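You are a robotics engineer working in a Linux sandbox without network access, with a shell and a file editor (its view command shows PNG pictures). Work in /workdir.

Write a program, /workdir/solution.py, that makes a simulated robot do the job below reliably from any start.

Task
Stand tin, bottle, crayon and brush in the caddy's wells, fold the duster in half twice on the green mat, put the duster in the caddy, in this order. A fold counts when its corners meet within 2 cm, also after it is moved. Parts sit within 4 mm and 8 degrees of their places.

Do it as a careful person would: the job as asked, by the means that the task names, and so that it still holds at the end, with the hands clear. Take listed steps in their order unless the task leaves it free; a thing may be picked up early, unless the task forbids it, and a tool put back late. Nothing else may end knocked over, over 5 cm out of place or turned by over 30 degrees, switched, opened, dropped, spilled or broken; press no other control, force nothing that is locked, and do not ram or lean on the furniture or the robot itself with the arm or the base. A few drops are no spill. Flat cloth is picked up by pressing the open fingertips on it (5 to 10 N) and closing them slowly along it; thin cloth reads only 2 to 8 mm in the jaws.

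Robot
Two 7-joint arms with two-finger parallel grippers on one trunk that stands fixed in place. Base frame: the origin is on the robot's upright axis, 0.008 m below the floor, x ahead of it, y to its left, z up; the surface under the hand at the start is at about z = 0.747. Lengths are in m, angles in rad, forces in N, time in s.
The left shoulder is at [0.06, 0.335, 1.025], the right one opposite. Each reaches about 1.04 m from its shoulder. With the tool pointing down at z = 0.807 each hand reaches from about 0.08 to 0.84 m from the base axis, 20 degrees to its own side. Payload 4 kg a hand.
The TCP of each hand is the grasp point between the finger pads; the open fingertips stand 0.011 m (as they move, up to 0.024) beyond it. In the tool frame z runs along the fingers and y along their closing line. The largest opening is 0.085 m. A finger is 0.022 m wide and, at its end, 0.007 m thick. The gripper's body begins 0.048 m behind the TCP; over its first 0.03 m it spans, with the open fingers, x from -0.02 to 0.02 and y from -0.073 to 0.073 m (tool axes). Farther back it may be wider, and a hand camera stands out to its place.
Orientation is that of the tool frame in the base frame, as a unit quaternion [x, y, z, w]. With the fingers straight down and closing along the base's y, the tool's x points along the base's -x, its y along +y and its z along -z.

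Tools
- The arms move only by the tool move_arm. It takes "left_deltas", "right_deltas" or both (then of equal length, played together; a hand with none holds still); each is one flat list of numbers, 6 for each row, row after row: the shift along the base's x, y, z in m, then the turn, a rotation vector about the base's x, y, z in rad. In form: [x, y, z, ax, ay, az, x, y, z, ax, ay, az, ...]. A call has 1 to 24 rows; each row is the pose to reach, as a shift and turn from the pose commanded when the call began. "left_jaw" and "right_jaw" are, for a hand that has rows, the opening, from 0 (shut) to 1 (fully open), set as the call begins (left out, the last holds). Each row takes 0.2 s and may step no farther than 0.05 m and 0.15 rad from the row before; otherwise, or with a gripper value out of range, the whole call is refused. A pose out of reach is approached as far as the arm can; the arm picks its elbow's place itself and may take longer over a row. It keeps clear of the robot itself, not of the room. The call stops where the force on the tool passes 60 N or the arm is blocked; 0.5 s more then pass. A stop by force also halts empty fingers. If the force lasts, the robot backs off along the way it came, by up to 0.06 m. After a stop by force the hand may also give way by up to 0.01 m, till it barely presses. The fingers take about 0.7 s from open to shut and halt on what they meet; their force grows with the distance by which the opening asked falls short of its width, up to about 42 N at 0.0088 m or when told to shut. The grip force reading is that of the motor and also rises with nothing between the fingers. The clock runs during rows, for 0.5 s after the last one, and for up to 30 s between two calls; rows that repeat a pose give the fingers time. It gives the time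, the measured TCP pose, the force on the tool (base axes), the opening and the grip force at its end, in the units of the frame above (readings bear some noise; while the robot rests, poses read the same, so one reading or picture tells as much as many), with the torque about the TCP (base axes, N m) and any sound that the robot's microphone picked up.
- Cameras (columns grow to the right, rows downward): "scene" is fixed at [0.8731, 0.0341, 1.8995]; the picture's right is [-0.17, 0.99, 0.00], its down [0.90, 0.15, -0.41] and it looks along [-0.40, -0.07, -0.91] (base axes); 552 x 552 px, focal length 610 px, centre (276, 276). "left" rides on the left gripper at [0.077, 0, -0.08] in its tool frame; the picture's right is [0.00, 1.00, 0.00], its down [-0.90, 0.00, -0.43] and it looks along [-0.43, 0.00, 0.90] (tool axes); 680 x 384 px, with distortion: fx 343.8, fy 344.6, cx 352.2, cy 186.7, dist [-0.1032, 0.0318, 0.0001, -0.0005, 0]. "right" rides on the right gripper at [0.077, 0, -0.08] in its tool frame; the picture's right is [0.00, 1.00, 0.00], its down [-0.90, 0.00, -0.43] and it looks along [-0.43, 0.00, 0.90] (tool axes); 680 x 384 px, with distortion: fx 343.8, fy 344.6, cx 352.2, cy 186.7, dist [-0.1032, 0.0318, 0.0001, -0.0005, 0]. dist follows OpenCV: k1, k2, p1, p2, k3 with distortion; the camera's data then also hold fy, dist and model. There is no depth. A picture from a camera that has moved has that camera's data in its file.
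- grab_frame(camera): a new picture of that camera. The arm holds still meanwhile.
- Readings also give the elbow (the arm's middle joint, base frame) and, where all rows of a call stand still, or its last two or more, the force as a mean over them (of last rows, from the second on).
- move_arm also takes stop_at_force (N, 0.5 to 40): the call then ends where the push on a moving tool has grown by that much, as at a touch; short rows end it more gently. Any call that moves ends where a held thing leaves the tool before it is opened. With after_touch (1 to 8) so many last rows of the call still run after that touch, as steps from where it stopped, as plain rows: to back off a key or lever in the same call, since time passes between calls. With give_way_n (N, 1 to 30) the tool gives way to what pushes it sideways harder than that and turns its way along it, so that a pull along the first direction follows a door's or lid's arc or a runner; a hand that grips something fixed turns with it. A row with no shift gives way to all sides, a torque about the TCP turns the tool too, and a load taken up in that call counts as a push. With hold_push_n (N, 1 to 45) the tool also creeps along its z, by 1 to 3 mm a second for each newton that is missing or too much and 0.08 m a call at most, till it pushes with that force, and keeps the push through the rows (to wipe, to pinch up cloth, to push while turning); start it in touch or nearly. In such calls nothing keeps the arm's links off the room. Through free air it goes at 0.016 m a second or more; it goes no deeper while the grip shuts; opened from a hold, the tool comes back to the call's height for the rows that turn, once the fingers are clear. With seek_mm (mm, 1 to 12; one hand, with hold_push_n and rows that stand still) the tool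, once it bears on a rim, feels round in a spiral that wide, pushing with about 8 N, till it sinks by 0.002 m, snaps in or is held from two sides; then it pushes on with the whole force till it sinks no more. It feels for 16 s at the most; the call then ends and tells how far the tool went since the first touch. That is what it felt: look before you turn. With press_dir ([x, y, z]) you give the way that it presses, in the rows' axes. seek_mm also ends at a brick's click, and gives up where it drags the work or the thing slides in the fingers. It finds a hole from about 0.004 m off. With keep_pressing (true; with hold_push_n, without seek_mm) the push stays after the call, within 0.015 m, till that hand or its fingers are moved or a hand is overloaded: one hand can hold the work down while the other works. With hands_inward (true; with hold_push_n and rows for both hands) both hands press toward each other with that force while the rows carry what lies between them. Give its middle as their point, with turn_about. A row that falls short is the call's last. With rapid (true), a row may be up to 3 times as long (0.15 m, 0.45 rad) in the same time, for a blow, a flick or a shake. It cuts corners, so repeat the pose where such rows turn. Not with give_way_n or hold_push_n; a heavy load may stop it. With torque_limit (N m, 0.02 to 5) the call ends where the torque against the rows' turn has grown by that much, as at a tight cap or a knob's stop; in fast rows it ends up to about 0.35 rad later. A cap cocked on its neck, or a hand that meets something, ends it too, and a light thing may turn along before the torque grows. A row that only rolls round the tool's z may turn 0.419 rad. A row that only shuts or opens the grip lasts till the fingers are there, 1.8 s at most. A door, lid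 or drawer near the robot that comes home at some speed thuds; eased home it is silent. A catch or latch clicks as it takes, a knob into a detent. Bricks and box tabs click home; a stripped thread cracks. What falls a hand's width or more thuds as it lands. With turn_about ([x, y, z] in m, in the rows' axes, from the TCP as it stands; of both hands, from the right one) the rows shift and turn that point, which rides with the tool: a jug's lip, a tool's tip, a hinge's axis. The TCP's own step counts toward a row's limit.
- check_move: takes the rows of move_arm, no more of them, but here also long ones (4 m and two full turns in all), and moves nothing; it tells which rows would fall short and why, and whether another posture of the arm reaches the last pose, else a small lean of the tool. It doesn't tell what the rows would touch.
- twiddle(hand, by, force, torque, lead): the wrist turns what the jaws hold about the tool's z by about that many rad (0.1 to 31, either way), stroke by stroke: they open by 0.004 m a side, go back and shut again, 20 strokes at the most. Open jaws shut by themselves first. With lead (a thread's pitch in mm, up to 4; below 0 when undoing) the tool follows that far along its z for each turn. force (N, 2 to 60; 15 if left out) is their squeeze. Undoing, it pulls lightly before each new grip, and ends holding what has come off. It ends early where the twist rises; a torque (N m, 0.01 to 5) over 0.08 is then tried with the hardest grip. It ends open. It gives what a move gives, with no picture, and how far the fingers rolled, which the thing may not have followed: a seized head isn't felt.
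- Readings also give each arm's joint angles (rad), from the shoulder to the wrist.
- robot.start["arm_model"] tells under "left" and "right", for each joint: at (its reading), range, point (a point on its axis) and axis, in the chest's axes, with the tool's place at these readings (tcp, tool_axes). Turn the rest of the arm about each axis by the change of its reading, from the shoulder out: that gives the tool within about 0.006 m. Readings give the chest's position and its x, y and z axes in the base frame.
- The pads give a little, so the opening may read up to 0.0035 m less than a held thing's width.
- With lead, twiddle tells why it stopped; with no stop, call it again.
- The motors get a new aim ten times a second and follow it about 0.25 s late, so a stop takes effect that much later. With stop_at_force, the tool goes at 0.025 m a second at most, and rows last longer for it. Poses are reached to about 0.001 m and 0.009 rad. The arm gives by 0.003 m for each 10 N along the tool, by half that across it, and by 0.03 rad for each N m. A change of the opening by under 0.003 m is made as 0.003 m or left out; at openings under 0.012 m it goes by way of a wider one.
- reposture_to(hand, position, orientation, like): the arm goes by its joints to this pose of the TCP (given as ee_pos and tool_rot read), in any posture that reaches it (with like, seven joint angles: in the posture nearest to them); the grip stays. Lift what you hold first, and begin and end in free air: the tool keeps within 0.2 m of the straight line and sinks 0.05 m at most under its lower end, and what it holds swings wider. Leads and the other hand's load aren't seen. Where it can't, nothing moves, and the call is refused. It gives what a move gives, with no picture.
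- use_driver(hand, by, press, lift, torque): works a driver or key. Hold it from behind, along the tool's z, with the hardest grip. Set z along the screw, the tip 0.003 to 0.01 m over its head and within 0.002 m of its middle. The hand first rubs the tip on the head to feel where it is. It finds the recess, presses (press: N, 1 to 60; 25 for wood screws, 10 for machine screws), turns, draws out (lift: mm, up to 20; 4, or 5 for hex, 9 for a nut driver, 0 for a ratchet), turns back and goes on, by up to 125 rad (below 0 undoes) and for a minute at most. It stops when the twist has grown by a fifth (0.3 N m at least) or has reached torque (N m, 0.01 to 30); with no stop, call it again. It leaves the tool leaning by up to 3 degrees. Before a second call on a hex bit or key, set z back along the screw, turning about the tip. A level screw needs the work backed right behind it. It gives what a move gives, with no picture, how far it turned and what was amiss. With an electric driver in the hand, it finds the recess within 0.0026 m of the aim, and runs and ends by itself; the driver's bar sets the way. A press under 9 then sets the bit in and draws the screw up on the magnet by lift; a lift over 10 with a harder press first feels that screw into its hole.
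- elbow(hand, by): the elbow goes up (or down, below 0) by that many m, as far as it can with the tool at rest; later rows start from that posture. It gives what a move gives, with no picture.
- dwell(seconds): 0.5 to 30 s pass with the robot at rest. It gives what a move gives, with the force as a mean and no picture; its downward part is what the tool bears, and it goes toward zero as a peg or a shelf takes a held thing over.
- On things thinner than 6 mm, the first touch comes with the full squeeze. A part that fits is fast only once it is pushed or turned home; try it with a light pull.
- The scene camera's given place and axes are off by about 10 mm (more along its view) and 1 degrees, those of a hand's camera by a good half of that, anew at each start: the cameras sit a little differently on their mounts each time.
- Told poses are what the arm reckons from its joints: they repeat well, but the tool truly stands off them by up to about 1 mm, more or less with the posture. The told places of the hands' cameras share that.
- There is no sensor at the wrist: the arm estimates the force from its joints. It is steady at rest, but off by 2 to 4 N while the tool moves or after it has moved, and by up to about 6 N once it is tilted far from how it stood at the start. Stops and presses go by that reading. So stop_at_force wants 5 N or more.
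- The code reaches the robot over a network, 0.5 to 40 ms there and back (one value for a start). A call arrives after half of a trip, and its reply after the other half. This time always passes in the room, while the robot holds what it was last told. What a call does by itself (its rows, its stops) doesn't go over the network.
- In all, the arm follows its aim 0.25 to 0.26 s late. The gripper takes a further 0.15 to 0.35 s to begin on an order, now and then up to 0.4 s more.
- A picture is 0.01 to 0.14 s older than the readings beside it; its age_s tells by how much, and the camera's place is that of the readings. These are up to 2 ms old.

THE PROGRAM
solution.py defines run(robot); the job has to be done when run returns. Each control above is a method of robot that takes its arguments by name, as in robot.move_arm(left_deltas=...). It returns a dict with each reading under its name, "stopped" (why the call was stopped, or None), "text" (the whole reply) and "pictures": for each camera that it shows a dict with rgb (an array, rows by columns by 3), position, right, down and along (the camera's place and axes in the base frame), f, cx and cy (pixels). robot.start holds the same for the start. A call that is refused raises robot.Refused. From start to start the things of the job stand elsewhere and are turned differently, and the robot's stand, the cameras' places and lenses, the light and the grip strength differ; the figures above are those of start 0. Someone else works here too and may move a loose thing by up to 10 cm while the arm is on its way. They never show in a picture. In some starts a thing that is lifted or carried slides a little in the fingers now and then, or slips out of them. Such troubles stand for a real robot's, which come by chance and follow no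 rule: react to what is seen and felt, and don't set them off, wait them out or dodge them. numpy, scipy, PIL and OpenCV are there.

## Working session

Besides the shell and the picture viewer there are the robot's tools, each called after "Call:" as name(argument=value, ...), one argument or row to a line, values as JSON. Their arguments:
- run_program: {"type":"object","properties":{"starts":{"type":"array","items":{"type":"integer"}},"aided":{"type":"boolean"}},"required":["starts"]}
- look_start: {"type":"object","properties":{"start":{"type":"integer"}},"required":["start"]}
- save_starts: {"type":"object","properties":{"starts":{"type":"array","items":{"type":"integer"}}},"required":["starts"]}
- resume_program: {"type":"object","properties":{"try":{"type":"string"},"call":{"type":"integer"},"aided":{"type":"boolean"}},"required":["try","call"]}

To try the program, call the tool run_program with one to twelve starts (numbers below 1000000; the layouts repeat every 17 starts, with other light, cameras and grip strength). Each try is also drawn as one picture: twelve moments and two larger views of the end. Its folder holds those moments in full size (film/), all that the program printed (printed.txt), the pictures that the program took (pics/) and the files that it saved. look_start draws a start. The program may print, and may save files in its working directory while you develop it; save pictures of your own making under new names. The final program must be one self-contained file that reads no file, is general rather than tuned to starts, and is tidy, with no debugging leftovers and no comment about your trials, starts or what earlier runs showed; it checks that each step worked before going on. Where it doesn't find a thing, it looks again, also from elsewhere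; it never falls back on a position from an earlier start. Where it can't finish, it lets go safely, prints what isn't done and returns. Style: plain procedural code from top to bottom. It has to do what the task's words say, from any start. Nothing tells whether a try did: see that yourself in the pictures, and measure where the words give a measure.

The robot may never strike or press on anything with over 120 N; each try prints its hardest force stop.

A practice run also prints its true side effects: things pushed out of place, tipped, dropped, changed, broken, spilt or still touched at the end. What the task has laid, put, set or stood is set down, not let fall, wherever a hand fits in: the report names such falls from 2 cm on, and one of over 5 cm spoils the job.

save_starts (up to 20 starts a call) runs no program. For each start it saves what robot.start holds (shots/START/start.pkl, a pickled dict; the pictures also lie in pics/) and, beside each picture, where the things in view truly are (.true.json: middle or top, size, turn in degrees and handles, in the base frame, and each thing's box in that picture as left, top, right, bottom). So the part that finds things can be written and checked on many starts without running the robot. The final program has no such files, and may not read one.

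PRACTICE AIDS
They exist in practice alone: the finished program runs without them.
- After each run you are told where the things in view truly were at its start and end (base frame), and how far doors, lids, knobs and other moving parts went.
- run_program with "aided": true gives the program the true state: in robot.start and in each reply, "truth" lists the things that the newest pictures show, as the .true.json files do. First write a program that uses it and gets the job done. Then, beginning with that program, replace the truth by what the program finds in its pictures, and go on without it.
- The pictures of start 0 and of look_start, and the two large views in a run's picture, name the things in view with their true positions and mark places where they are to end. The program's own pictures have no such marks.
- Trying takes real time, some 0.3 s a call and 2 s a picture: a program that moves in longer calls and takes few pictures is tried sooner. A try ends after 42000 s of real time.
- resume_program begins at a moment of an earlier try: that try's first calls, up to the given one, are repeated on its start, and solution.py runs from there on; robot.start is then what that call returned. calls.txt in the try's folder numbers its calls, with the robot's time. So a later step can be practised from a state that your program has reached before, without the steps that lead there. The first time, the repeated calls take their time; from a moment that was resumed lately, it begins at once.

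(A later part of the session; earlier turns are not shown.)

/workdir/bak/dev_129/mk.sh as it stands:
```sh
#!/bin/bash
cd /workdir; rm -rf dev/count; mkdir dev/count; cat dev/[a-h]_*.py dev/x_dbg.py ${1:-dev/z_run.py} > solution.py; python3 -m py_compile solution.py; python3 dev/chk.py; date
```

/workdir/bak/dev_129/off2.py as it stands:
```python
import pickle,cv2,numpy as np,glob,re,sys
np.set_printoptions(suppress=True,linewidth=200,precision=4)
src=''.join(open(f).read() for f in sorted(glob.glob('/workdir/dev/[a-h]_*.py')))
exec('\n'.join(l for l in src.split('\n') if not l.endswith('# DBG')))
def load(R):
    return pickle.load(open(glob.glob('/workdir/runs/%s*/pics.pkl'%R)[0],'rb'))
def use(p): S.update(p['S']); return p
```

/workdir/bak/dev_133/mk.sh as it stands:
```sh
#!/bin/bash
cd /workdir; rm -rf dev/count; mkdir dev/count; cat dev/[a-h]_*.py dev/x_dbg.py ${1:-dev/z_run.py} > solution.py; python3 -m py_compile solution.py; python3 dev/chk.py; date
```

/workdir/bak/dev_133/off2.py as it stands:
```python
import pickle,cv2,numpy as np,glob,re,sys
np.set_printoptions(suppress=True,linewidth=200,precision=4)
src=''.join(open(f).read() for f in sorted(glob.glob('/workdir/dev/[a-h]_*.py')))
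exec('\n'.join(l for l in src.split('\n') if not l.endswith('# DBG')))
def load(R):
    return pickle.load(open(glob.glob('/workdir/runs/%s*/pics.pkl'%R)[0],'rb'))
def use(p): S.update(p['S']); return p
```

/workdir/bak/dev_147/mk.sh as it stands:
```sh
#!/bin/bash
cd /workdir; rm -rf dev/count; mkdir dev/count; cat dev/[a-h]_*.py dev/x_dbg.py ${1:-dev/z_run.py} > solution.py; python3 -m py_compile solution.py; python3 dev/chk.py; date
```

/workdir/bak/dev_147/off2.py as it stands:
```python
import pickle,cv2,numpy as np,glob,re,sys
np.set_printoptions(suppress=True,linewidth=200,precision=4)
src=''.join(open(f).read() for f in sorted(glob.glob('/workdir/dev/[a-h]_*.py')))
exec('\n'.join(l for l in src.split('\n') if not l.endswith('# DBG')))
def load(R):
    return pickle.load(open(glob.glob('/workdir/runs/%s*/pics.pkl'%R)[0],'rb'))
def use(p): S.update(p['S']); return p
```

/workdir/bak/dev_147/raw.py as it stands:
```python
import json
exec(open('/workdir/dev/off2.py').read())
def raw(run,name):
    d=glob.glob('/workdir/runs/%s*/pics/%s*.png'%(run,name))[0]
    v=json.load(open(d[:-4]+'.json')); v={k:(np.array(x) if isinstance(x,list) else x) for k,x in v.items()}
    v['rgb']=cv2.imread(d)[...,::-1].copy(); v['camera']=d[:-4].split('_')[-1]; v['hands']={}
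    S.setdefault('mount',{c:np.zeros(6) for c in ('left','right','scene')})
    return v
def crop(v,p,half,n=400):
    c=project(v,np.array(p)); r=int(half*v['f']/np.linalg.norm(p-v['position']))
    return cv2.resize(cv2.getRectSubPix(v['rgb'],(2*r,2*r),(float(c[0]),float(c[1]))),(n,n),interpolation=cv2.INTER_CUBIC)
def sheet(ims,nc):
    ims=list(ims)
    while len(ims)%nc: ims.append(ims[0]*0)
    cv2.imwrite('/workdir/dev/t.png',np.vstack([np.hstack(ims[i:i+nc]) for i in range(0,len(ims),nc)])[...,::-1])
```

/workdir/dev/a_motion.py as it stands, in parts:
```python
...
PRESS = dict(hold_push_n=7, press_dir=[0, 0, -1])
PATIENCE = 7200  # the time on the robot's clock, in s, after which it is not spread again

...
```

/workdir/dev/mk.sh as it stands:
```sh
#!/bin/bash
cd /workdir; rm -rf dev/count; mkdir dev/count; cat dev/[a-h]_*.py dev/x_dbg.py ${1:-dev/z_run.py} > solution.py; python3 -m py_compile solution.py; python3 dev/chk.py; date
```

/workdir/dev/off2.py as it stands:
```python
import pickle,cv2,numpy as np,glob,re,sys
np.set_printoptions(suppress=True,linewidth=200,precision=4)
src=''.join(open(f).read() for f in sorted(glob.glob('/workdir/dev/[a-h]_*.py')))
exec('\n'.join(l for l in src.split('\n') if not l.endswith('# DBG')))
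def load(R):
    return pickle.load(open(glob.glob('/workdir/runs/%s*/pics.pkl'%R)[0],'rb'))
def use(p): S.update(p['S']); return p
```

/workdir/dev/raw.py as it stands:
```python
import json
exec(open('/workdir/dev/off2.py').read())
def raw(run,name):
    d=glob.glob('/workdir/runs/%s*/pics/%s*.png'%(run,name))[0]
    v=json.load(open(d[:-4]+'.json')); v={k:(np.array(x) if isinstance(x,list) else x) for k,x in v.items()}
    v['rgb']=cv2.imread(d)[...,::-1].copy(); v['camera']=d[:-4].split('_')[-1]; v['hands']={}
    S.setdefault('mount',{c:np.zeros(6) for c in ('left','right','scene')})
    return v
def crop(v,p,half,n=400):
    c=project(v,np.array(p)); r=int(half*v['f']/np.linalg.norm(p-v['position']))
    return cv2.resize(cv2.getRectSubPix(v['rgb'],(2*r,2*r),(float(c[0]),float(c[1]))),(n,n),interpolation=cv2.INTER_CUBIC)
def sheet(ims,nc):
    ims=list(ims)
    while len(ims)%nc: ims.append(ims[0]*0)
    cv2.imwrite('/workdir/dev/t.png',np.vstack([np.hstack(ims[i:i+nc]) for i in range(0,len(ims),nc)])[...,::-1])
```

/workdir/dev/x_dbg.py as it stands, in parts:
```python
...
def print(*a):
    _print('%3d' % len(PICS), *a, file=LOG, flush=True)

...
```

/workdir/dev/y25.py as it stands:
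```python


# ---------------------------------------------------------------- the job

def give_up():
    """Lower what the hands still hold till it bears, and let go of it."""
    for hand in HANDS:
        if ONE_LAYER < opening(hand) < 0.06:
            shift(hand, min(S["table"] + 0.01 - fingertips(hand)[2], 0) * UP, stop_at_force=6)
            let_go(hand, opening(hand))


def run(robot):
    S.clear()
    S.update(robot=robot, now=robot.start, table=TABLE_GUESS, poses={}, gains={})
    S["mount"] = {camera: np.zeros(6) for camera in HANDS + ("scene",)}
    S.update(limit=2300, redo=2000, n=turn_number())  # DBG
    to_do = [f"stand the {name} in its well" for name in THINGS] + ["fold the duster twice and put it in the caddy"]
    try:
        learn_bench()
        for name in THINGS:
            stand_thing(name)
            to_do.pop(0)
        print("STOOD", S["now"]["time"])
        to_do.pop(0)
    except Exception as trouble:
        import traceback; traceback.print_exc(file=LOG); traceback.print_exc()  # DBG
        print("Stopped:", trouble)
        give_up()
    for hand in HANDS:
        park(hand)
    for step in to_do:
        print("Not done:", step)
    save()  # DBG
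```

```bash
cd /workdir; cut -c1-220 runs/148_start247/log.txt; sed -n 1,100p dev/h_fold.py; sed -n 150,330p dev/h_fold.py
```

```text
  1       corner [0.602 0.343] r 0.17 [105.4   0.6   0.3   4.6   0. ] d 3
  1       corner [0.457 0.312] r 0.56 [94.6  0.2  2.4  2.4  0. ] d 150
  1   duster area 0.0199 [0.566, 0.174, 0.741] [[0.667, 0.032, 0.74], [0.669, 0.039, 0.739], [0.603, 0.346, 0.739], [0.608, 0.333, 0.74]] 0.48
  1 FOLD1 [0.158 0.166] gaps [7, 13, 314, 306, 320, 300] z [2. 1. 1. 2.]
  2   duster area 0.0051 [0.561, 0.209, 0.742] [[0.621, 0.045, 0.74], [0.626, 0.051, 0.739], [0.634, 0.367, 0.739], [0.636, 0.354, 0.74]] 0.48
  3    crease [[133, -39, 2], [127, -33, 1], [-183, 26, 1], [-170, 26, 2]] [0.016, 0.0275]
  3 END 22.799999999999955


# ---------------------------------------------------------------- folding the duster

def bounds(sight, along):
    """The smallest rectangle round the outline: its middle, its axis nearest to `along`, and its size along and across that."""
    angle = np.radians(cv2.minAreaRect((1000 * sight["line"][:, :2]).astype(np.float32))[2])
    frame = [0, 0, bearing(along) + wrap(angle - bearing(along), np.pi / 2)]
    points = local(frame, sight["line"])
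    return placed(frame, (points.min(0) + points.max(0)) / 2), heading(frame[2]), np.ptp(points, axis=0)[:2]


def fold_once(tips):
    """Lift the open duster by its middle line, so that its halves hang together, and lay them down as one.

    The crease comes toward the robot, and the right hand keeps hold of it. Gives the sight of it and the way the crease faces, or None."""
    centre = at_height(workplace([0.56, 0.19, 0], 0.075), 0)
    middles = (tips + np.roll(tips, 1, 0)) / 2
    k = np.argmax(local(S["work"], middles)[:, 1])
    line = middles[k] - middles[k - 2]
    along, crease = unit(line + np.cross(UP, middles[k - 1] - middles[k - 3])), -heading(bearing(centre + [0.2, 0, 0]))
    spin = wrap(bearing(crease) - np.pi / 2 - bearing(along))
    ridges = {hand: (tips.mean(0) - SENSE[hand] * (line @ along / 2 - 0.035) * along, bearing(along)) for hand in HANDS}
    if not (take_cloth(ridges, spin, either_way=False)
            and lay_out(HANDS, spin, centre + 0.06 * crease, crease, SIDE / 2 - 0.02, over=0.01, comb=0.04, roll=0.45)):
        return None
    release(["left"], 0.045 * crease)
    travel("left", *overlook("left", centre), JAW)
    sight = read_duster([look("left")], centre, 0.36)
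    if sight["area"] < 0.38 * SIDE ** 2:
        return None
    _, crease, size = bounds(sight, crease)
    print('FOLD1', size.round(3), 'area %.3f' % (sight["area"] / SIDE ** 2), gaps())  # DBG
    return (sight, crease) if np.hypot(2 * size[0] - SIDE, size[1] - SIDE) < 0.025 else None


def farthest(line, out):
    """The tip of an outline along `out`; where two layers end a little apart, the point between their tips."""
    return np.mean([line[np.argmax(line @ heading(bearing(out) + aside))] for aside in (-0.5, 0.5)], 0)


def corner_of(hand, near, first, second):
    """The outermost corner of the layers near this place along two directions, from the hand's camera; or None."""
    line = read_duster([look(hand)], near, 0.08)["line"]
    if not len(line):
        return None
    line = line[np.linalg.norm(line - line[np.argmax(line @ (first + second))], axis=1) < 0.035]
    return at_height((line @ first).max() * first + (line @ second).max() * second, 0)


def corner_on_pad(hand, out):
    """How far the corner that lies on the finger toward `out` reaches up its pad, and beyond its middle; or None."""
    (place, axes), view = tool_pose(hand), look(hand)
    beyond, depth = [each.ravel() for each in np.meshgrid(np.arange(-0.004, 0.045, 0.0005), np.arange(0.004, 0.04, 0.0005))]
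    face = np.sign(axes[:, 1] @ out) * (opening(hand) / 2 - 0.002)
    pad = np.stack([beyond, np.full_like(depth, face), tip_reach(opening(hand)) - depth], 1)
    cloth = sample(colours(view)["cloth"], project(view, place + pad @ axes.T)) > 0.9
    k = np.argmax(np.where(cloth, beyond + depth, -1))
    return (depth[k], beyond[k]) if cloth.sum() > 100 else None


def scoop_pose(spot, along, out, height=0.002, width=JAW, lean=SCOOP):
    """The tool pose that leans toward `out`, with its camera toward `along` and its lower fingertip at the spot."""
    axes = turn(lean * np.cross(UP, out)) @ tool_axes(bearing(along))
    return tip_pose(spot - width / 2 * np.cos(lean) * out, height, axes, width)


def scoop_jaws(hand, spot, along, out, width):
    """Bring the jaws to this opening in steps, the lower finger staying at the spot."""
    for step in np.linspace(opening(hand), width, int(abs(width - opening(hand)) / 0.015) + 2)[1:]:
        if step > opening(hand):
            go(hand, *scoop_pose(spot, along, out, 0.004, step))
        set_jaw(hand, step, wait=2 if step else 4)
        go(hand, *scoop_pose(spot, along, out, 0.004, step))


def trace_crease(corner, along, out):
    """Let the crease run through the right hand's opened fingers up to this corner, and close on it there."""
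    spot = corner - 0.016 * out - 0.018 * along
    held = at_height(fingertips("right"), 0)
    scoop_jaws("right", held, along, out, 0.028)
    if not go("right", *scoop_pose(spot - 0.05 * along, along, out, width=0.028), speed=0.06, wait=1):
        return False
    corner = corner_of("right", corner, along, out)
    if corner is None:
        return False
    spot += ((corner - spot) @ along - 0.018) * along
    go("right", *scoop_pose(spot, along, out, width=0.028), speed=0.04, wait=1)
    S['oc']('crease', "right")  # DBG
    scoop_jaws("right", spot, along, out, 0.0)
    return holds_cloth("right", TWO_LAYERS)


def trace_hem(spot, corner, along, out):
    """Slip a finger of the left hand under the hem where it is raised, run it along to the corner, and close on both layers.

    Gives where the corner is in the fingers, as corner_on_pad does."""
    way_in = [scoop_pose(spot + step, along, out, height) for step, height in (
        (0.08 * out, 0.1), (0.06 * out, 0.02), (0.04 * out, 0.002), (0.0, 0.002), (0.025 * along, 0.002))]
    if not (travel("left", *way_in[0], JAW) and move(speed=0.07, wait=1, left=way_in[1:])):
    oc('down', 'left')  # DBG
    set_jaw("right", 0.016)
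    go("right", *reaching_pose("right", fingertips("right") + 0.02 * crease, 0.01, axes("right", 3.14), 0.016), speed=0.05)
    go("right", *reaching_pose("right", fingertips("right") + 0.03 * crease + 0.02 * way, 0.05, axes("right", 3.14), 0.016), speed=0.05)
    oc('right off', 'left')  # DBG
    park("right")
    shift("left", 0.003 * UP, width=0.014, wait=4)
    go("left", *reaching_pose("left", fingertips("left") + 0.012 * way, 0.04, axes("left", 3.14), 0.016), speed=0.05)
    oc('away', 'left')  # DBG
    return True


def is_square(sight):
    """Whether the outline is that of the twice folded duster with its layers on one another."""
    size = bounds(sight, heading(0))[2]
    return np.abs(size - SIDE / 2 - 0.003).max() < 0.011 and sight["area"] > 0.938 * size.prod()


def slide_duster(hand, middle, goal, spin):
    """Press the open fingertips on the folded duster's middle, and slide that to the goal, turning it by `spin`.

    Gives where the middle got to and how far it was turned."""
    width, yaw = 0.07, bearing((middle + goal) / 2 - SHOULDER[hand]) - spin / 2

    def pose(part, height):
        return reaching_pose(hand, middle + part * (goal - middle), ground(goal) + height, tool_axes(yaw + part * spin), width)

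    park(other_hand(hand))
    if not travel(hand, *pose(0, 0.11), width):
        return middle, 0.0
    go(hand, *pose(0, 0.03))
    go(hand, *pose(0, 0.006), speed=0.05)
    move(wait=4, **PRESS, **standing([hand]))
    move(speed=0.04, wait=1, **PRESS, **{hand: [pose(part, 0.003) for part in np.linspace(0, 1, 2 + int(abs(spin) / 0.08))[1:]]})
    shift(hand, 0.045 * UP, speed=0.08)
    return at_height(fingertips(hand), 0), wrap(wrist_yaw(hand) - yaw)


def overhang_place(edge):
    """A place on the bench's edge clear of the caddy, and a way off the bench there that keeps the right wrist off the left arm."""
    rim = local(edge, placed(S["caddy"], outline(*CADDY_HALF, 0, 0, 0.01)[0]))
    place = placed(edge, [0, max(local(edge, [0.32, 0.13, 0])[1], rim[:, 1].max() + 0.145), 0])
    return place, -heading(edge[2] + 4 * max(place[1] - 0.19, 0))


def take_overhang(place, out):
    """Bring a finger of the right hand up under the corner that hangs over the bench's edge at this place, and close on it.

    Close to the robot's stand the hand leans less. Tells whether all four layers are held; if not, they are let go."""
    along, spot, lean = np.cross(out, UP), place + 0.004 * out, np.interp(place[0], [0.235, 0.29], [0.5, SCOOP])
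    depth = min(JAW * np.sin(lean) - 0.009, 0.046)
    under = max(OVERHANG + 0.012 - (depth - 0.006) * np.tan(lean), 0.01)
    oc = watcher(place, out)  # DBG
    way = [scoop_pose(place + away * out, along, out, height, lean=lean) for away, height in (
        (OVERHANG + 0.014, 0.13), (OVERHANG + 0.014, -0.008), (under, -depth), (0.7 * under, -0.012))]
    park("left")
    reposture("right", *scoop_pose(spot - 0.16 * out, along, out, 0.18))
    if travel("right", *way[0], JAW) and go("right", *way[1], JAW, speed=0.08, wait=1):
        oc('over', 'right')  # DBG
        go("right", *way[2], speed=0.025, wait=1, stop_at_force=10)
        oc('under %.2f %.3f %.3f' % (lean, depth, under), 'right')  # DBG
        if move(speed=0.025, wait=1, stop_at_force=10, right=[way[3], scoop_pose(spot, along, out)]):
            print('on pad', mm(corner_on_pad("right", out) or 0)); oc('up', 'right')  # DBG
            scoop_jaws("right", spot, along, out, 0.0)
            oc('shut', 'right')  # DBG
            if holds_cloth("right", FOUR_LAYERS):
                return True
            scoop_jaws("right", spot, along, out, 0.03)
        shift("right", OVERHANG * out, speed=0.04)
    return False


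def lay_in_tray(out):
    """Hang the folded duster from the held corner, which points along `out`, and draw it into the tray over a corner of the rim.

    Tells whether the hand held it all the way."""
    hold, length, tray = at_height(fingertips("right"), 0), SIDE / np.sqrt(2) - OVERHANG, placed(S["caddy"], TRAY)
    direction = max((heading(S["caddy"][2] + quarter * np.pi / 4) for quarter in (1, 3)), key=lambda each: each @ out)
    lifts = [(hold - back * out, height, 0.0, roll * np.cross(UP, out)) for back, height, roll in (
        (0.025, 0.045, 0.5), (0.035, 0.07, 0.4), (0.115, length, 0.1), (0.125, length + 0.1, 0.0))]
    spin = wrap(bearing(direction) - bearing(out))
    if not (carry_cloth(["right"], lifts, speed=0.08, wait=2) and lay_out(
            ["right"], spin, tray + 0.07 * direction, direction, length, roll=0.4, floor=TRAY_FLOOR + 0.002, over=0.08)):
        return False
    snap('right', fingertips('right'), 0.1); print('LAID', opening('right'), gaps())  # DBG
    release(["right"], 0.025 * direction)
    return True


def square_in_tray():
    """Slide the duster to the tray's middle if it lies askew. Tells whether it then lies inside the rim as it was folded."""
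    for slides_left in (2, 1, 0):
        sight = see_duster(placed(S["caddy"], TRAY))
        frame = find_caddy(sight["views"][-1])
        S["caddy"] = S["caddy"] if frame is None else frame
        tray = placed(S["caddy"], TRAY)
        middle, side, size = bounds(sight, heading(S["caddy"][2]))
        spin, reach = wrap(S["caddy"][2] - bearing(side)), np.abs(local(S["caddy"], sight["line"]) - TRAY)[:, :2].max()
        print('STOWED', size.round(3), 'area %.3f' % (sight["area"] / SIDE ** 2), gaps(), 'fill %.3f' % (sight['area'] / size.prod()), round(reach, 3), 'off', mm(middle - tray), 'turn %.0f' % np.degrees(spin))  # DBG
        if not slides_left or reach < TRAY_HALF - 0.012 or size.max() > 0.18 or np.linalg.norm(middle - tray) > 0.06:
            return is_square(sight) and reach < TRAY_HALF
        slide_duster("right", middle, tray, spin)


def stow_duster(sight, crease):
    """Slide the twice folded duster till its loose corners hang over the bench's edge, take it by them and lay it in the tray.

    Tells whether its corners met, and it lies there as it was folded."""
    middle, loose = sight["line"].mean(0), bearing(crease) + 0.75 * np.pi
    for _ in range(5):
        sight = see_duster(middle)
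        middle, side, _ = bounds(sight, heading(loose + np.pi / 4))
        size = _  # DBG
        loose = bearing(side) - np.pi / 4
        print('FOLD2', size.round(3), 'area %.3f' % (sight["area"] / SIDE ** 2), gaps(), 'fill %.3f' % (sight["area"] / size.prod()), own(heading(loose)), middle.round(3), round(loose, 3))  # DBG
        if not is_square(sight):
            return False
        place, out = overhang_place(find_bench_edge(sight["views"]))
        spin, staging = wrap(bearing(out) - loose), place - 0.145 * out
        print('   goal', staging.round(3), round(spin, 3), mm(local(S["mat"], place)), place.round(3))  # DBG
        if abs(spin) < 0.2 and np.linalg.norm(staging - middle) < 0.025:
            goal = place + OVERHANG * out - turn(spin * UP) @ (farthest(sight["line"], heading(loose)) - middle)
            middle, turned = slide_duster("left", middle, goal, spin)
            loose, spin = loose + turned, spin - turned
            check_caddy([0, 0, CADDY_TOP])
            if np.linalg.norm(middle - goal) < 0.005 and take_overhang(place, out):
                return lay_in_tray(out) and square_in_tray()
        middle, turned = slide_duster("left", middle, staging, spin)
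        loose += turned
    return False


def put_duster_away():
    """Spread the duster, fold it twice and stow it; where a step goes wrong, begin again with spreading it."""
    S["work"] = workplace([0.53, 0.12, 0], 0.07)
    print('CLOTH', S["work"].round(3))  # DBG
    for attempt in range(20):
        tips = spread_duster(np.vstack([S["heap"], at_height(S["work"], 0)]).mean(0), anew=attempt > 0)
        print('FLAT', S["now"]["time"])  # DBG
        halved = fold_once(tips)
        if halved and fold_again(*halved) and stow_duster(*halved):
            return
        print('REDO', S["now"]["time"], [opening(h) for h in HANDS]); peek()  # DBG
        put_down()
        if S["now"]["time"] > S.get('redo', 1e9): break  # DBG
    raise RuntimeError("the duster would not stay folded")
```

```bash
cd /workdir; sed -n 268,282p runs/137_start247/calls.txt | cut -c1-60; ls runs/148_start247 runs/148_start247/pics; python3 -c "
import cv2,glob,numpy as np
a=cv2.imread(sorted(glob.glob('runs/148_start247/pics/*left.png'))[-1]); b=cv2.imread('runs/148_start247/d001.png')
cv2.imwrite('dev/t.png',np.hstack([a,cv2.resize(b,(384,384))]))"; cat dev/mkstate.py
```

```text
268 481.9 s move_arm
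269 483.5 s move_arm
270 487.6 s move_arm
271 492.8 s move_arm
272 494.3 s move_arm
273 496.1 s move_arm
274 497.0 s move_arm
275 498.9 s move_arm
276 499.0 s grab_frame
277 503.4 s move_arm
278 504.6 s move_arm
279 506.1 s move_arm
280 506.8 s move_arm
281 507.6 s move_arm
282 509.1 s move_arm
runs/148_start247:
calls.txt
d001.png
d002.png
d003.png
film
film.png
log.txt
moves.txt
pics
pics.pkl
printed.txt
solution.py

runs/148_start247/pics:
316_left.json
316_left.png
326_right.json
326_right.png
328_right.json
328_right.png
__name__='x'
exec(open('/workdir/dev/ov.py').read())
def full(f,width=0.085):
    v=rawf(f); c=v['camera']
    if c not in S['gains']: S['gains'][c]=white_balance(v['rgb'])
    v['rgb']=np.minimum(v['rgb']*S['gains'][c]+.5,255).astype(np.uint8)
    s,k=0.429,0.9033
    axes=np.array([v['right'],v['down'],v['along']]).T@np.array([[0,1,0],[-k,0,-s],[-s,0,k]])
    v['hands']={c:(v['position']-axes@[0.077,0,-0.08],axes,width)}
    return v
def state(run,caddy,mat,table):
    S.clear(); S.update(table=table,poses={},gains={},mount={c:np.zeros(6) for c in ('left','right','scene')})
    S['mat']=np.array([mat[0],mat[1],np.radians(mat[2]-90)]); S['caddy']=np.array([caddy[0],caddy[1],np.radians(caddy[2])])
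    L=listing(run); vs=[full(f) for _,f in L[:13]]
    S['caddy']=calibrate(vs[2:10],S['caddy'],table); note_duster(vs[:2]+vs[11:13]); print(run,S['caddy'],S['mount'])
    for name,thing in THINGS.items(): S['poses'][name]=(well_place(name,WELL_FLOOR),turn([0,0,S['caddy'][2]+np.pi/2]))
    S['work']=workplace([0.53,0.12,0],0.07)
    return L
def store(t): pickle.dump(dict(S),open('/workdir/dev/st/%d.pkl'%t,'wb'))
def tab(run): return rawf(pairs(run)[1][1])['position'][2]-0.43
```

View /workdir/dev/t.png

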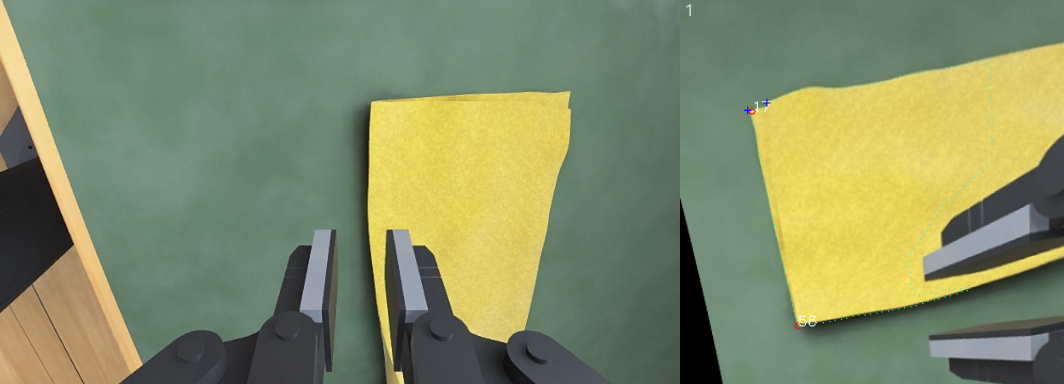

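```bash
cd /workdir; sed -i 's|            sight = read_duster(\[look("left")\], centre, 0.36)|            travel("left", *overlook("left", centre), JAW)\n&|' dev/y24.py; dev/mk.sh dev/y24.py
```

```text
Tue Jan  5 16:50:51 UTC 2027
```

Call:
resume_program(
  try="137_start247",
  call=274,
  aided=true,
)

```text
start 247: the program ran to its end; ended at 521 s after 17 calls; force stops 0; side effects: none; picture: runs/149_start247/film.png
truly, at the start (base frame, m): caddy middle [0.65, -0.247, 0.751], turned -83.0 degrees; wax tin middle [0.73, 0.034, 0.753], turned 69.0 degrees; oil bottle middle [0.419, -0.089, 0.778], turned -35.0 degrees; filler crayon middle [0.628, -0.038, 0.771], turned 32.0 degrees; buffing brush middle [0.438, 0.008, 0.755], turned 139.0 degrees; duster middle [0.494, 0.223, 0.754], its own corners [[0.59, 0.293, 0.739], [0.486, 0.231, 0.739], [0.417, 0.109, 0.739], [0.555, 0.178, 0.739]], 26% lying open; green mat top [0.693, 0.015, 0.738], turned 104.0 degrees; caddy top [0.618, -0.251, 0.743], turned 97.0 degrees
truly, at the end (base frame, m): caddy middle [0.65, -0.247, 0.751], turned -83.0 degrees; wax tin middle [0.754, -0.153, 0.765], turned 49.0 degrees; oil bottle middle [0.761, -0.214, 0.79], turned -11.0 degrees; filler crayon middle [0.767, -0.266, 0.783], turned 69.0 degrees; buffing brush middle [0.775, -0.323, 0.767], turned -173.0 degrees; duster middle [0.564, 0.208, 0.741], its own corners [[0.627, 0.045, 0.741], [0.634, 0.051, 0.739], [0.633, 0.368, 0.739], [0.636, 0.355, 0.74]], 49% lying open; green mat top [0.693, 0.015, 0.738], turned 104.0 degrees; caddy top [0.618, -0.251, 0.743], turned 97.0 degrees; scrap tray middle [0.362, 0.435, 0.749], turned -76.0 degrees; shelf unit middle [0.489, 0.607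, 0.786], turned -76.0 degrees
```

```bash
cd /workdir; cut -c1-200 runs/149_start247/log.txt | grep -v corner; grep -h "FOLD2" runs/1[23]*/log.txt | cut -c1-120 | tail -30
```

```text
  1   duster area 0.0471 [0.566, 0.174, 0.741] [[0.667, 0.032, 0.74], [0.669, 0.039, 0.739], [0.603, 0.346, 0.739], [0.608, 0.333, 0.74]] 0.48
  1 FOLD1 [0.16  0.326] gaps [7, 13, 314, 306, 320, 300] z [2. 1. 1. 2.]
  2   duster area 0.0048 [0.564, 0.208, 0.741] [[0.627, 0.045, 0.741], [0.634, 0.051, 0.739], [0.633, 0.368, 0.739], [0.636, 0.355, 0.74]] 0.49
  3    crease [[-20, -33, 3], [-25, -25, 1], [-335, 39, 1], [-322, 39, 2]] [0.0848, 0.0275]
  3 END 24.399999999999977
134 FOLD2 [0.161 0.162] area 0.257 gaps [1, 5, 5, 6, 4, 8] z [1. 0. 5. 4.] fill 0.971 [[0, 1, 1], [1, 2, 0], [0, 0, 5], 
137 FOLD2 [0.161 0.16 ] area 0.256 gaps [1, 5, 5, 6, 4, 8] z [1. 0. 5. 4.] fill 0.977 [[0, 1, 1], [1, 2, 0], [0, 0, 5], 
140 FOLD2 [0.161 0.161] area 0.257 gaps [1, 4, 5, 5, 4, 7] z [1. 0. 5. 4.] fill 0.974 [[0, 1, 1], [1, 2, 0], [0, 0, 5], 
143 FOLD2 [0.161 0.161] area 0.257 gaps [1, 4, 5, 5, 4, 7] z [1. 0. 5. 4.] fill 0.978 [[0, 1, 1], [1, 2, 0], [0, 0, 5], 
 71 FOLD2 [0.163 0.16 ] area 0.258 gaps [3, 4, 7, 2, 5, 5] z [ 2. -0.  3.  2.] fill 0.974 [[1, -1, 2], [-2, -3, 0], [-1,
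 73 FOLD2 [0.162 0.16 ] area 0.258 gaps [3, 4, 7, 3, 6, 5] z [ 2. -0.  3.  3.] fill 0.977 [[0, -2, 2], [-2, -3, 0], [0, 
126 FOLD2 [0.161 0.16 ] area 0.255 gaps [3, 12, 3, 14, 4, 14] z [12. 12. 11.  0.] fill 0.973 [[-2, -2, 12], [1, -3, 12],
128 FOLD2 [0.16  0.161] area 0.256 gaps [3, 12, 3, 14, 3, 14] z [12. 12. 11.  0.] fill 0.976 [[-2, -2, 12], [1, -3, 12],
270 FOLD2 [0.162 0.163] area 0.259 gaps [3, 2, 9, 11, 9, 10] z [11. 11.  2.  1.] fill 0.966 [[-1, 3, 11], [0, 0, 11], [0
272 FOLD2 [0.163 0.16 ] area 0.257 gaps [3, 2, 9, 11, 9, 10] z [11. 11.  2.  1.] fill 0.968 [[-1, 3, 11], [0, 0, 11], [0
 87 FOLD2 [0.162 0.16 ] area 0.253 gaps [5, 4, 6, 7, 3, 6] z [3. 6. 1. 2.] fill 0.962 [[2, -3, 3], [-3, -1, 6], [1, 0, 1
 89 FOLD2 [0.162 0.159] area 0.252 gaps [4, 3, 5, 6, 3, 5] z [3. 5. 1. 2.] fill 0.965 [[2, -3, 3], [-2, -1, 5], [1, 0, 1
 71 FOLD2 [0.162 0.163] area 0.258 gaps [4, 4, 5, 5, 1, 7] z [4. 2. 5. 5.] fill 0.966 [[0, 1, 4], [-3, 1, 2], [1, 1, 5],
 73 FOLD2 [0.162 0.163] area 0.257 gaps [3, 6, 5, 5, 2, 8] z [4. 2. 5. 5.] fill 0.963 [[0, 1, 4], [-3, 1, 2], [2, 2, 5],
102 FOLD2 [0.164 0.157] area 0.251 gaps [5, 6, 2, 2, 5, 5] z [1. 5. 6. 0.] fill 0.959 [[2, 1, 1], [-2, 1, 5], [0, 0, 6],
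104 FOLD2 [0.16  0.159] area 0.251 gaps [4, 5, 2, 2, 4, 4] z [1. 4. 5. 0.] fill 0.972 [[2, 1, 1], [-1, 1, 4], [-1, -1, 5
 99 FOLD2 [0.165 0.16 ] area 0.257 gaps [7, 1, 10, 16, 15, 12] z [15.  8.  1.  0.] fill 0.964 [[-1, -2, 15], [-2, -4, 8]
101 FOLD2 [0.163 0.161] area 0.260 gaps [4, 1, 9, 10, 9, 10] z [9. 6. 1. 0.] fill 0.974 [[0, -2, 9], [-3, -4, 6], [1, 3,
106 FOLD2 [0.16  0.161] area 0.251 gaps [7, 3, 4, 10, 9, 6] z [ 0.  7.  9. 10.] fill 0.961 [[0, 1, 0], [0, 3, 7], [2, -1
108 FOLD2 [0.16  0.163] area 0.255 gaps [6, 3, 5, 9, 8, 7] z [0. 6. 8. 8.] fill 0.968 [[-1, 1, 0], [0, 4, 6], [2, -1, 8]
114 FOLD2 [0.161 0.163] area 0.259 gaps [10, 8, 2, 2, 9, 9] z [9. 0. 1. 8.] fill 0.975 [[-2, 2, 9], [1, -3, 0], [0, -2, 
116 FOLD2 [0.16  0.163] area 0.258 gaps [10, 8, 2, 1, 9, 9] z [10.  0.  1.  9.] fill 0.978 [[-1, 2, 10], [1, -3, 0], [0,
119 FOLD2 [0.164 0.155] area 0.244 gaps [11, 8, 4, 2, 9, 9] z [9. 2. 6. 7.] fill 0.946 [[2, -4, 9], [0, 4, 2], [-2, 4, 6
121 FOLD2 [0.161 0.158] area 0.247 gaps [10, 8, 4, 2, 9, 8] z [9. 2. 6. 7.] fill 0.960 [[1, -4, 9], [0, 4, 2], [-2, 4, 6
 76 FOLD2 [0.164 0.158] area 0.247 gaps [7, 4, 14, 8, 11, 10] z [1. 1. 2. 1.] fill 0.938 [[-4, -3, 1], [-6, 4, 1], [7, -
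 78 FOLD2 [0.162 0.159] area 0.248 gaps [8, 4, 14, 8, 11, 9] z [1. 0. 2. 1.] fill 0.949 [[-4, -3, 1], [-6, 5, 0], [7, -2
 94 FOLD2 [0.164 0.156] area 0.248 gaps [5, 4, 5, 5, 4, 8] z [1. 4. 4. 5.] fill 0.955 [[-1, 1, 1], [2, 4, 4], [1, -2, 4]
 96 FOLD2 [0.161 0.159] area 0.250 gaps [4, 4, 5, 6, 4, 8] z [1. 4. 4. 5.] fill 0.966 [[-1, 1, 1], [1, 4, 4], [2, -1, 4]
 87 FOLD2 [0.161 0.161] area 0.253 gaps [3, 5, 2, 5, 3, 3] z [3. 1. 0. 4.] fill 0.967 [[2, 1, 3], [-1, 0, 1], [1, 0, 0],
 89 FOLD2 [0.16  0.161] area 0.255 gaps [3, 5, 1, 5, 3, 3] z [3. 1. 0. 4.] fill 0.979 [[2, 1, 3], [0, 0, 1], [1, 0, 0], 
```

```bash
cd /workdir; for d in runs/137_* runs/134_*; do echo $d $(tail -1 $d/calls.txt | cut -c1-30); done; for d in runs/13[0-3]_* runs/12[5-9]_*; do echo $d $(grep -m1 FLAT $d/log.txt) $(grep -c REDO $d/log.txt) $(grep -c FOLD2 $d/log.txt); done 2>/dev/null | awk '$4<450 && $3=="FLAT"'; ls dev/rp | tail -5; grep -n "mkstate" -r /tmp/*.py | head
```

```text
runs/137_start246 582 1087.6 s move_arm
runs/137_start247 1389 2600.9 s move_arm
runs/137_start248 220 336.6 s move_arm
runs/137_start249 3650 6932.1 s move_arm
runs/137_start250 328 573.7 s move_arm
runs/137_start251 335 595.2 s move_arm
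runs/137_start252 398 848.0 s move_arm
runs/137_start253 299 537.4 s move_arm
runs/137_start254 453 825.7 s move_arm
runs/137_start255 1667 3033.1 s move_arm
runs/137_start256 568 1051.3 s move_arm
runs/137_start257 942 1824.7 s move_arm
runs/134_start234 473 831.9 s move_arm
runs/134_start235 89 161.2 s move_arm
runs/134_start236 319 575.9 s move_arm
runs/134_start237 768 1493.3 s move_arm
runs/134_start238 378 684.6 s move_arm
runs/134_start239 314 556.6 s move_arm
runs/134_start240 661 1264.5 s move_arm
runs/134_start241 435 800.6 s move_arm
runs/134_start242 876 1683.4 s move_arm
runs/134_start243 345 617.7 s move_arm
runs/134_start244 705 1293.0 s move_arm
runs/134_start245 337 623.8 s move_arm
runs/130_start207 71 FLAT 409.7 0 2
runs/130_start208 57 FLAT 338.6 0 2
runs/130_start217 57 FLAT 332.2 0 2
runs/133_start222 57 FLAT 316.2 0 2
runs/133_start226 59 FLAT 346.4 1 2
runs/133_start231 62 FLAT 343.3 0 2
runs/125_start171 56 FLAT 331.0 0 1
runs/125_start175 56 FLAT 347.1 0 1
runs/125_start177 56 FLAT 351.0 1 0
runs/125_start179 59 FLAT 352.4 0 1
runs/127_start184 57 FLAT 334.5 0 2
runs/127_start185 57 FLAT 342.7 2 7
runs/127_start191 56 FLAT 349.7 0 3
runs/127_start192 58 FLAT 380.8 0 3
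runs/127_start197 56 FLAT 352.6 2 4
runs/127_start199 56 FLAT 342.1 1 3
runs/127_start200 56 FLAT 344.8 2 7
125_start170_124.pkl
125_start179_74.pkl
130_start203_47.pkl
130_start209_41.pkl
```

```bash
cd /workdir; cat > /tmp/a.py <<'E'
exec(open('dev/raw.py').read())
P=load('133_start222')
for i,p in enumerate(P):
    if p['tag'].startswith('fold_once'):
        print(i,p['tag'],p['t']); pickle.dump(p['S'],open('dev/st/%d.pkl'%p['t'],'wb')); t=p['t']
        print([l.strip()[:40] for l in open('runs/133_start222/calls.txt') if l[0].isdigit() and abs(float(l.split()[1])-t)<2])
E
python3 /tmp/a.py; grep -E "FOLD" runs/133_start222/log.txt | cut -c1-110; ls dev/st
```

```text
57 fold_once<put_duster_away<run 352.4
['210 352.4 s move_arm', '211 352.4 s grab_frame']
 58 FOLD1 [0.163 0.324] area 0.505 gaps [3, 6, 310, 308, 312, 306] z [8. 6. 0. 4.]
 71 FOLD2 [0.162 0.163] area 0.258 gaps [4, 4, 5, 5, 1, 7] z [4. 2. 5. 5.] fill 0.966 [[0, 1, 4], [-3, 1, 2], 
 73 FOLD2 [0.162 0.163] area 0.257 gaps [3, 6, 5, 5, 2, 8] z [4. 2. 5. 5.] fill 0.963 [[0, 1, 4], [-3, 1, 2], 
132.pkl
187.pkl
255.pkl
352.pkl
410.pkl
497.pkl
855.pkl
```

```bash
cd /workdir; sed -i '/travel("left", \*overlook/d' dev/y24.py; dev/mk.sh dev/y24.py
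```

```text
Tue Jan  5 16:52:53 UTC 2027
```

Call:
resume_program(
  try="133_start222",
  call=210,
  aided=true,
)

```text
start 222: the program ran to its end; ended at 436 s after 58 calls; force stops 0; side effects: none; picture: runs/150_start222/film.png
truly, at the start (base frame, m): caddy middle [0.531, -0.255, 0.758], turned -82.0 degrees; wax tin middle [0.651, -0.068, 0.759], turned 115.0 degrees; oil bottle middle [0.569, -0.01, 0.784], turned -135.0 degrees; filler crayon middle [0.477, 0.09, 0.778], turned -122.0 degrees; buffing brush middle [0.391, -0.058, 0.761], turned 42.0 degrees; duster middle [0.501, 0.246, 0.764], its own corners [[0.6, 0.312, 0.747], [0.522, 0.251, 0.745], [0.428, 0.105, 0.745], [0.507, 0.301, 0.747]], 25% lying open; green mat top [0.618, 0.039, 0.745], turned 96.0 degrees; caddy top [0.499, -0.259, 0.75], turned 98.0 degrees; short divider middle [0.608, -0.48, 0.76], turned -84.0 degrees; drawer pull middle [0.412, -0.531, 0.765], turned -84.0 degrees; long divider middle [0.49, -0.548, 0.76], turned -84.0 degrees; short divider middle [0.612, -0.522, 0.76], turned -84.0 degrees; drawer side middle [0.617, -0.565, 0.773], turned -84.0 degrees
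truly, at the end (base frame, m): caddy middle [0.531, -0.255, 0.758], turned -82.0 degrees; wax tin middle [0.634, -0.16, 0.771], turned 95.0 degrees; oil bottle middle [0.642, -0.221, 0.796], turned -103.0 degrees; filler crayon middle [0.649, -0.275, 0.79], turned 144.0 degrees; buffing brush middle [0.657, -0.329, 0.773], turned 7.0 degrees; duster middle [0.585, 0.11, 0.747], its own corners [[0.674, 0.054, 0.749], [0.671, 0.056, 0.748], [0.671, 0.052, 0.75], [0.669, 0.049, 0.75]], 26% lying open; green mat top [0.618, 0.039, 0.745], turned 96.0 degrees; caddy top [0.499, -0.259, 0.75], turned 98.0 degrees; scrap tray middle [0.352, 0.503, 0.756], turned -84.0 degrees; shelf unit middle [0.502, 0.655, 0.793], turned -84.0 degrees
```

```bash
cd /workdir; grep FOLD runs/150_start222/log.txt | cut -c1-150; cat > /tmp/a.py <<'E'
exec(open('dev/raw.py').read())
ims=[]
for R,k in (('133_start222',70),('150_start222',-1)):
    p=use(load(R)[k]); c=np.array([t for t in p['truth'] if t['name']=='duster'][0]['centre'])
    ims.append(crop(p,c,0.12,500))
sheet(ims,2)
E
python3 /tmp/a.py
```

```text
  1 FOLD1 [0.164 0.324] gaps [3, 6, 310, 308, 312, 306] z [8. 6. 0. 4.]
 14 FOLD2 [0.162 0.164] gaps [3, 3, 4, 7, 3, 7] z [4. 3. 5. 5.] fill 0.965 True
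```

View /workdir/dev/t.png

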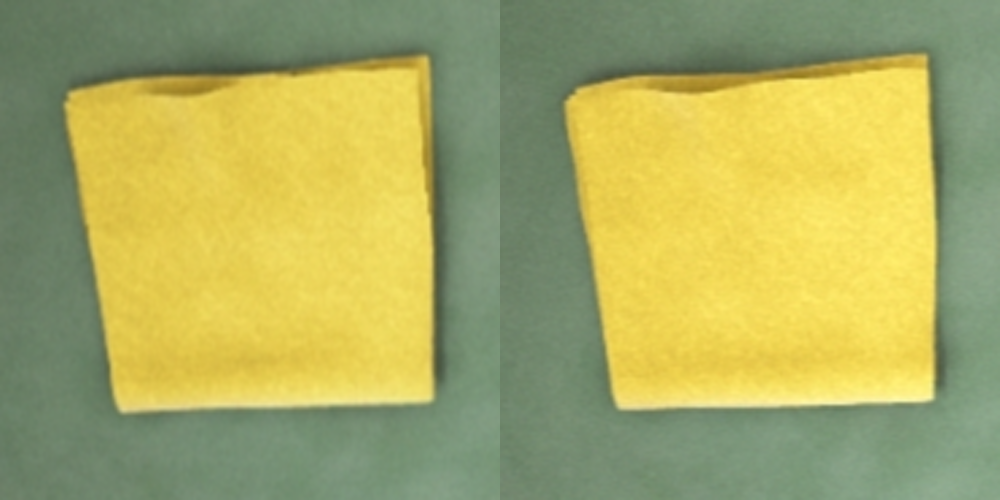

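```bash
cd /workdir; sed -i 's/^PATIENCE = 7200/PATIENCE = 6000/' dev/a_motion.py; grep -n PATIENCE dev/[a-h]_*.py dev/z_run.py; dev/mk.sh dev/y25.py
```

```text
dev/a_motion.py:37:PATIENCE = 6000  # the time on the robot's clock, in s, after which it is not spread again
dev/g_spread.py:90:        if S["now"]["time"] > PATIENCE:
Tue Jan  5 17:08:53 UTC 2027
```

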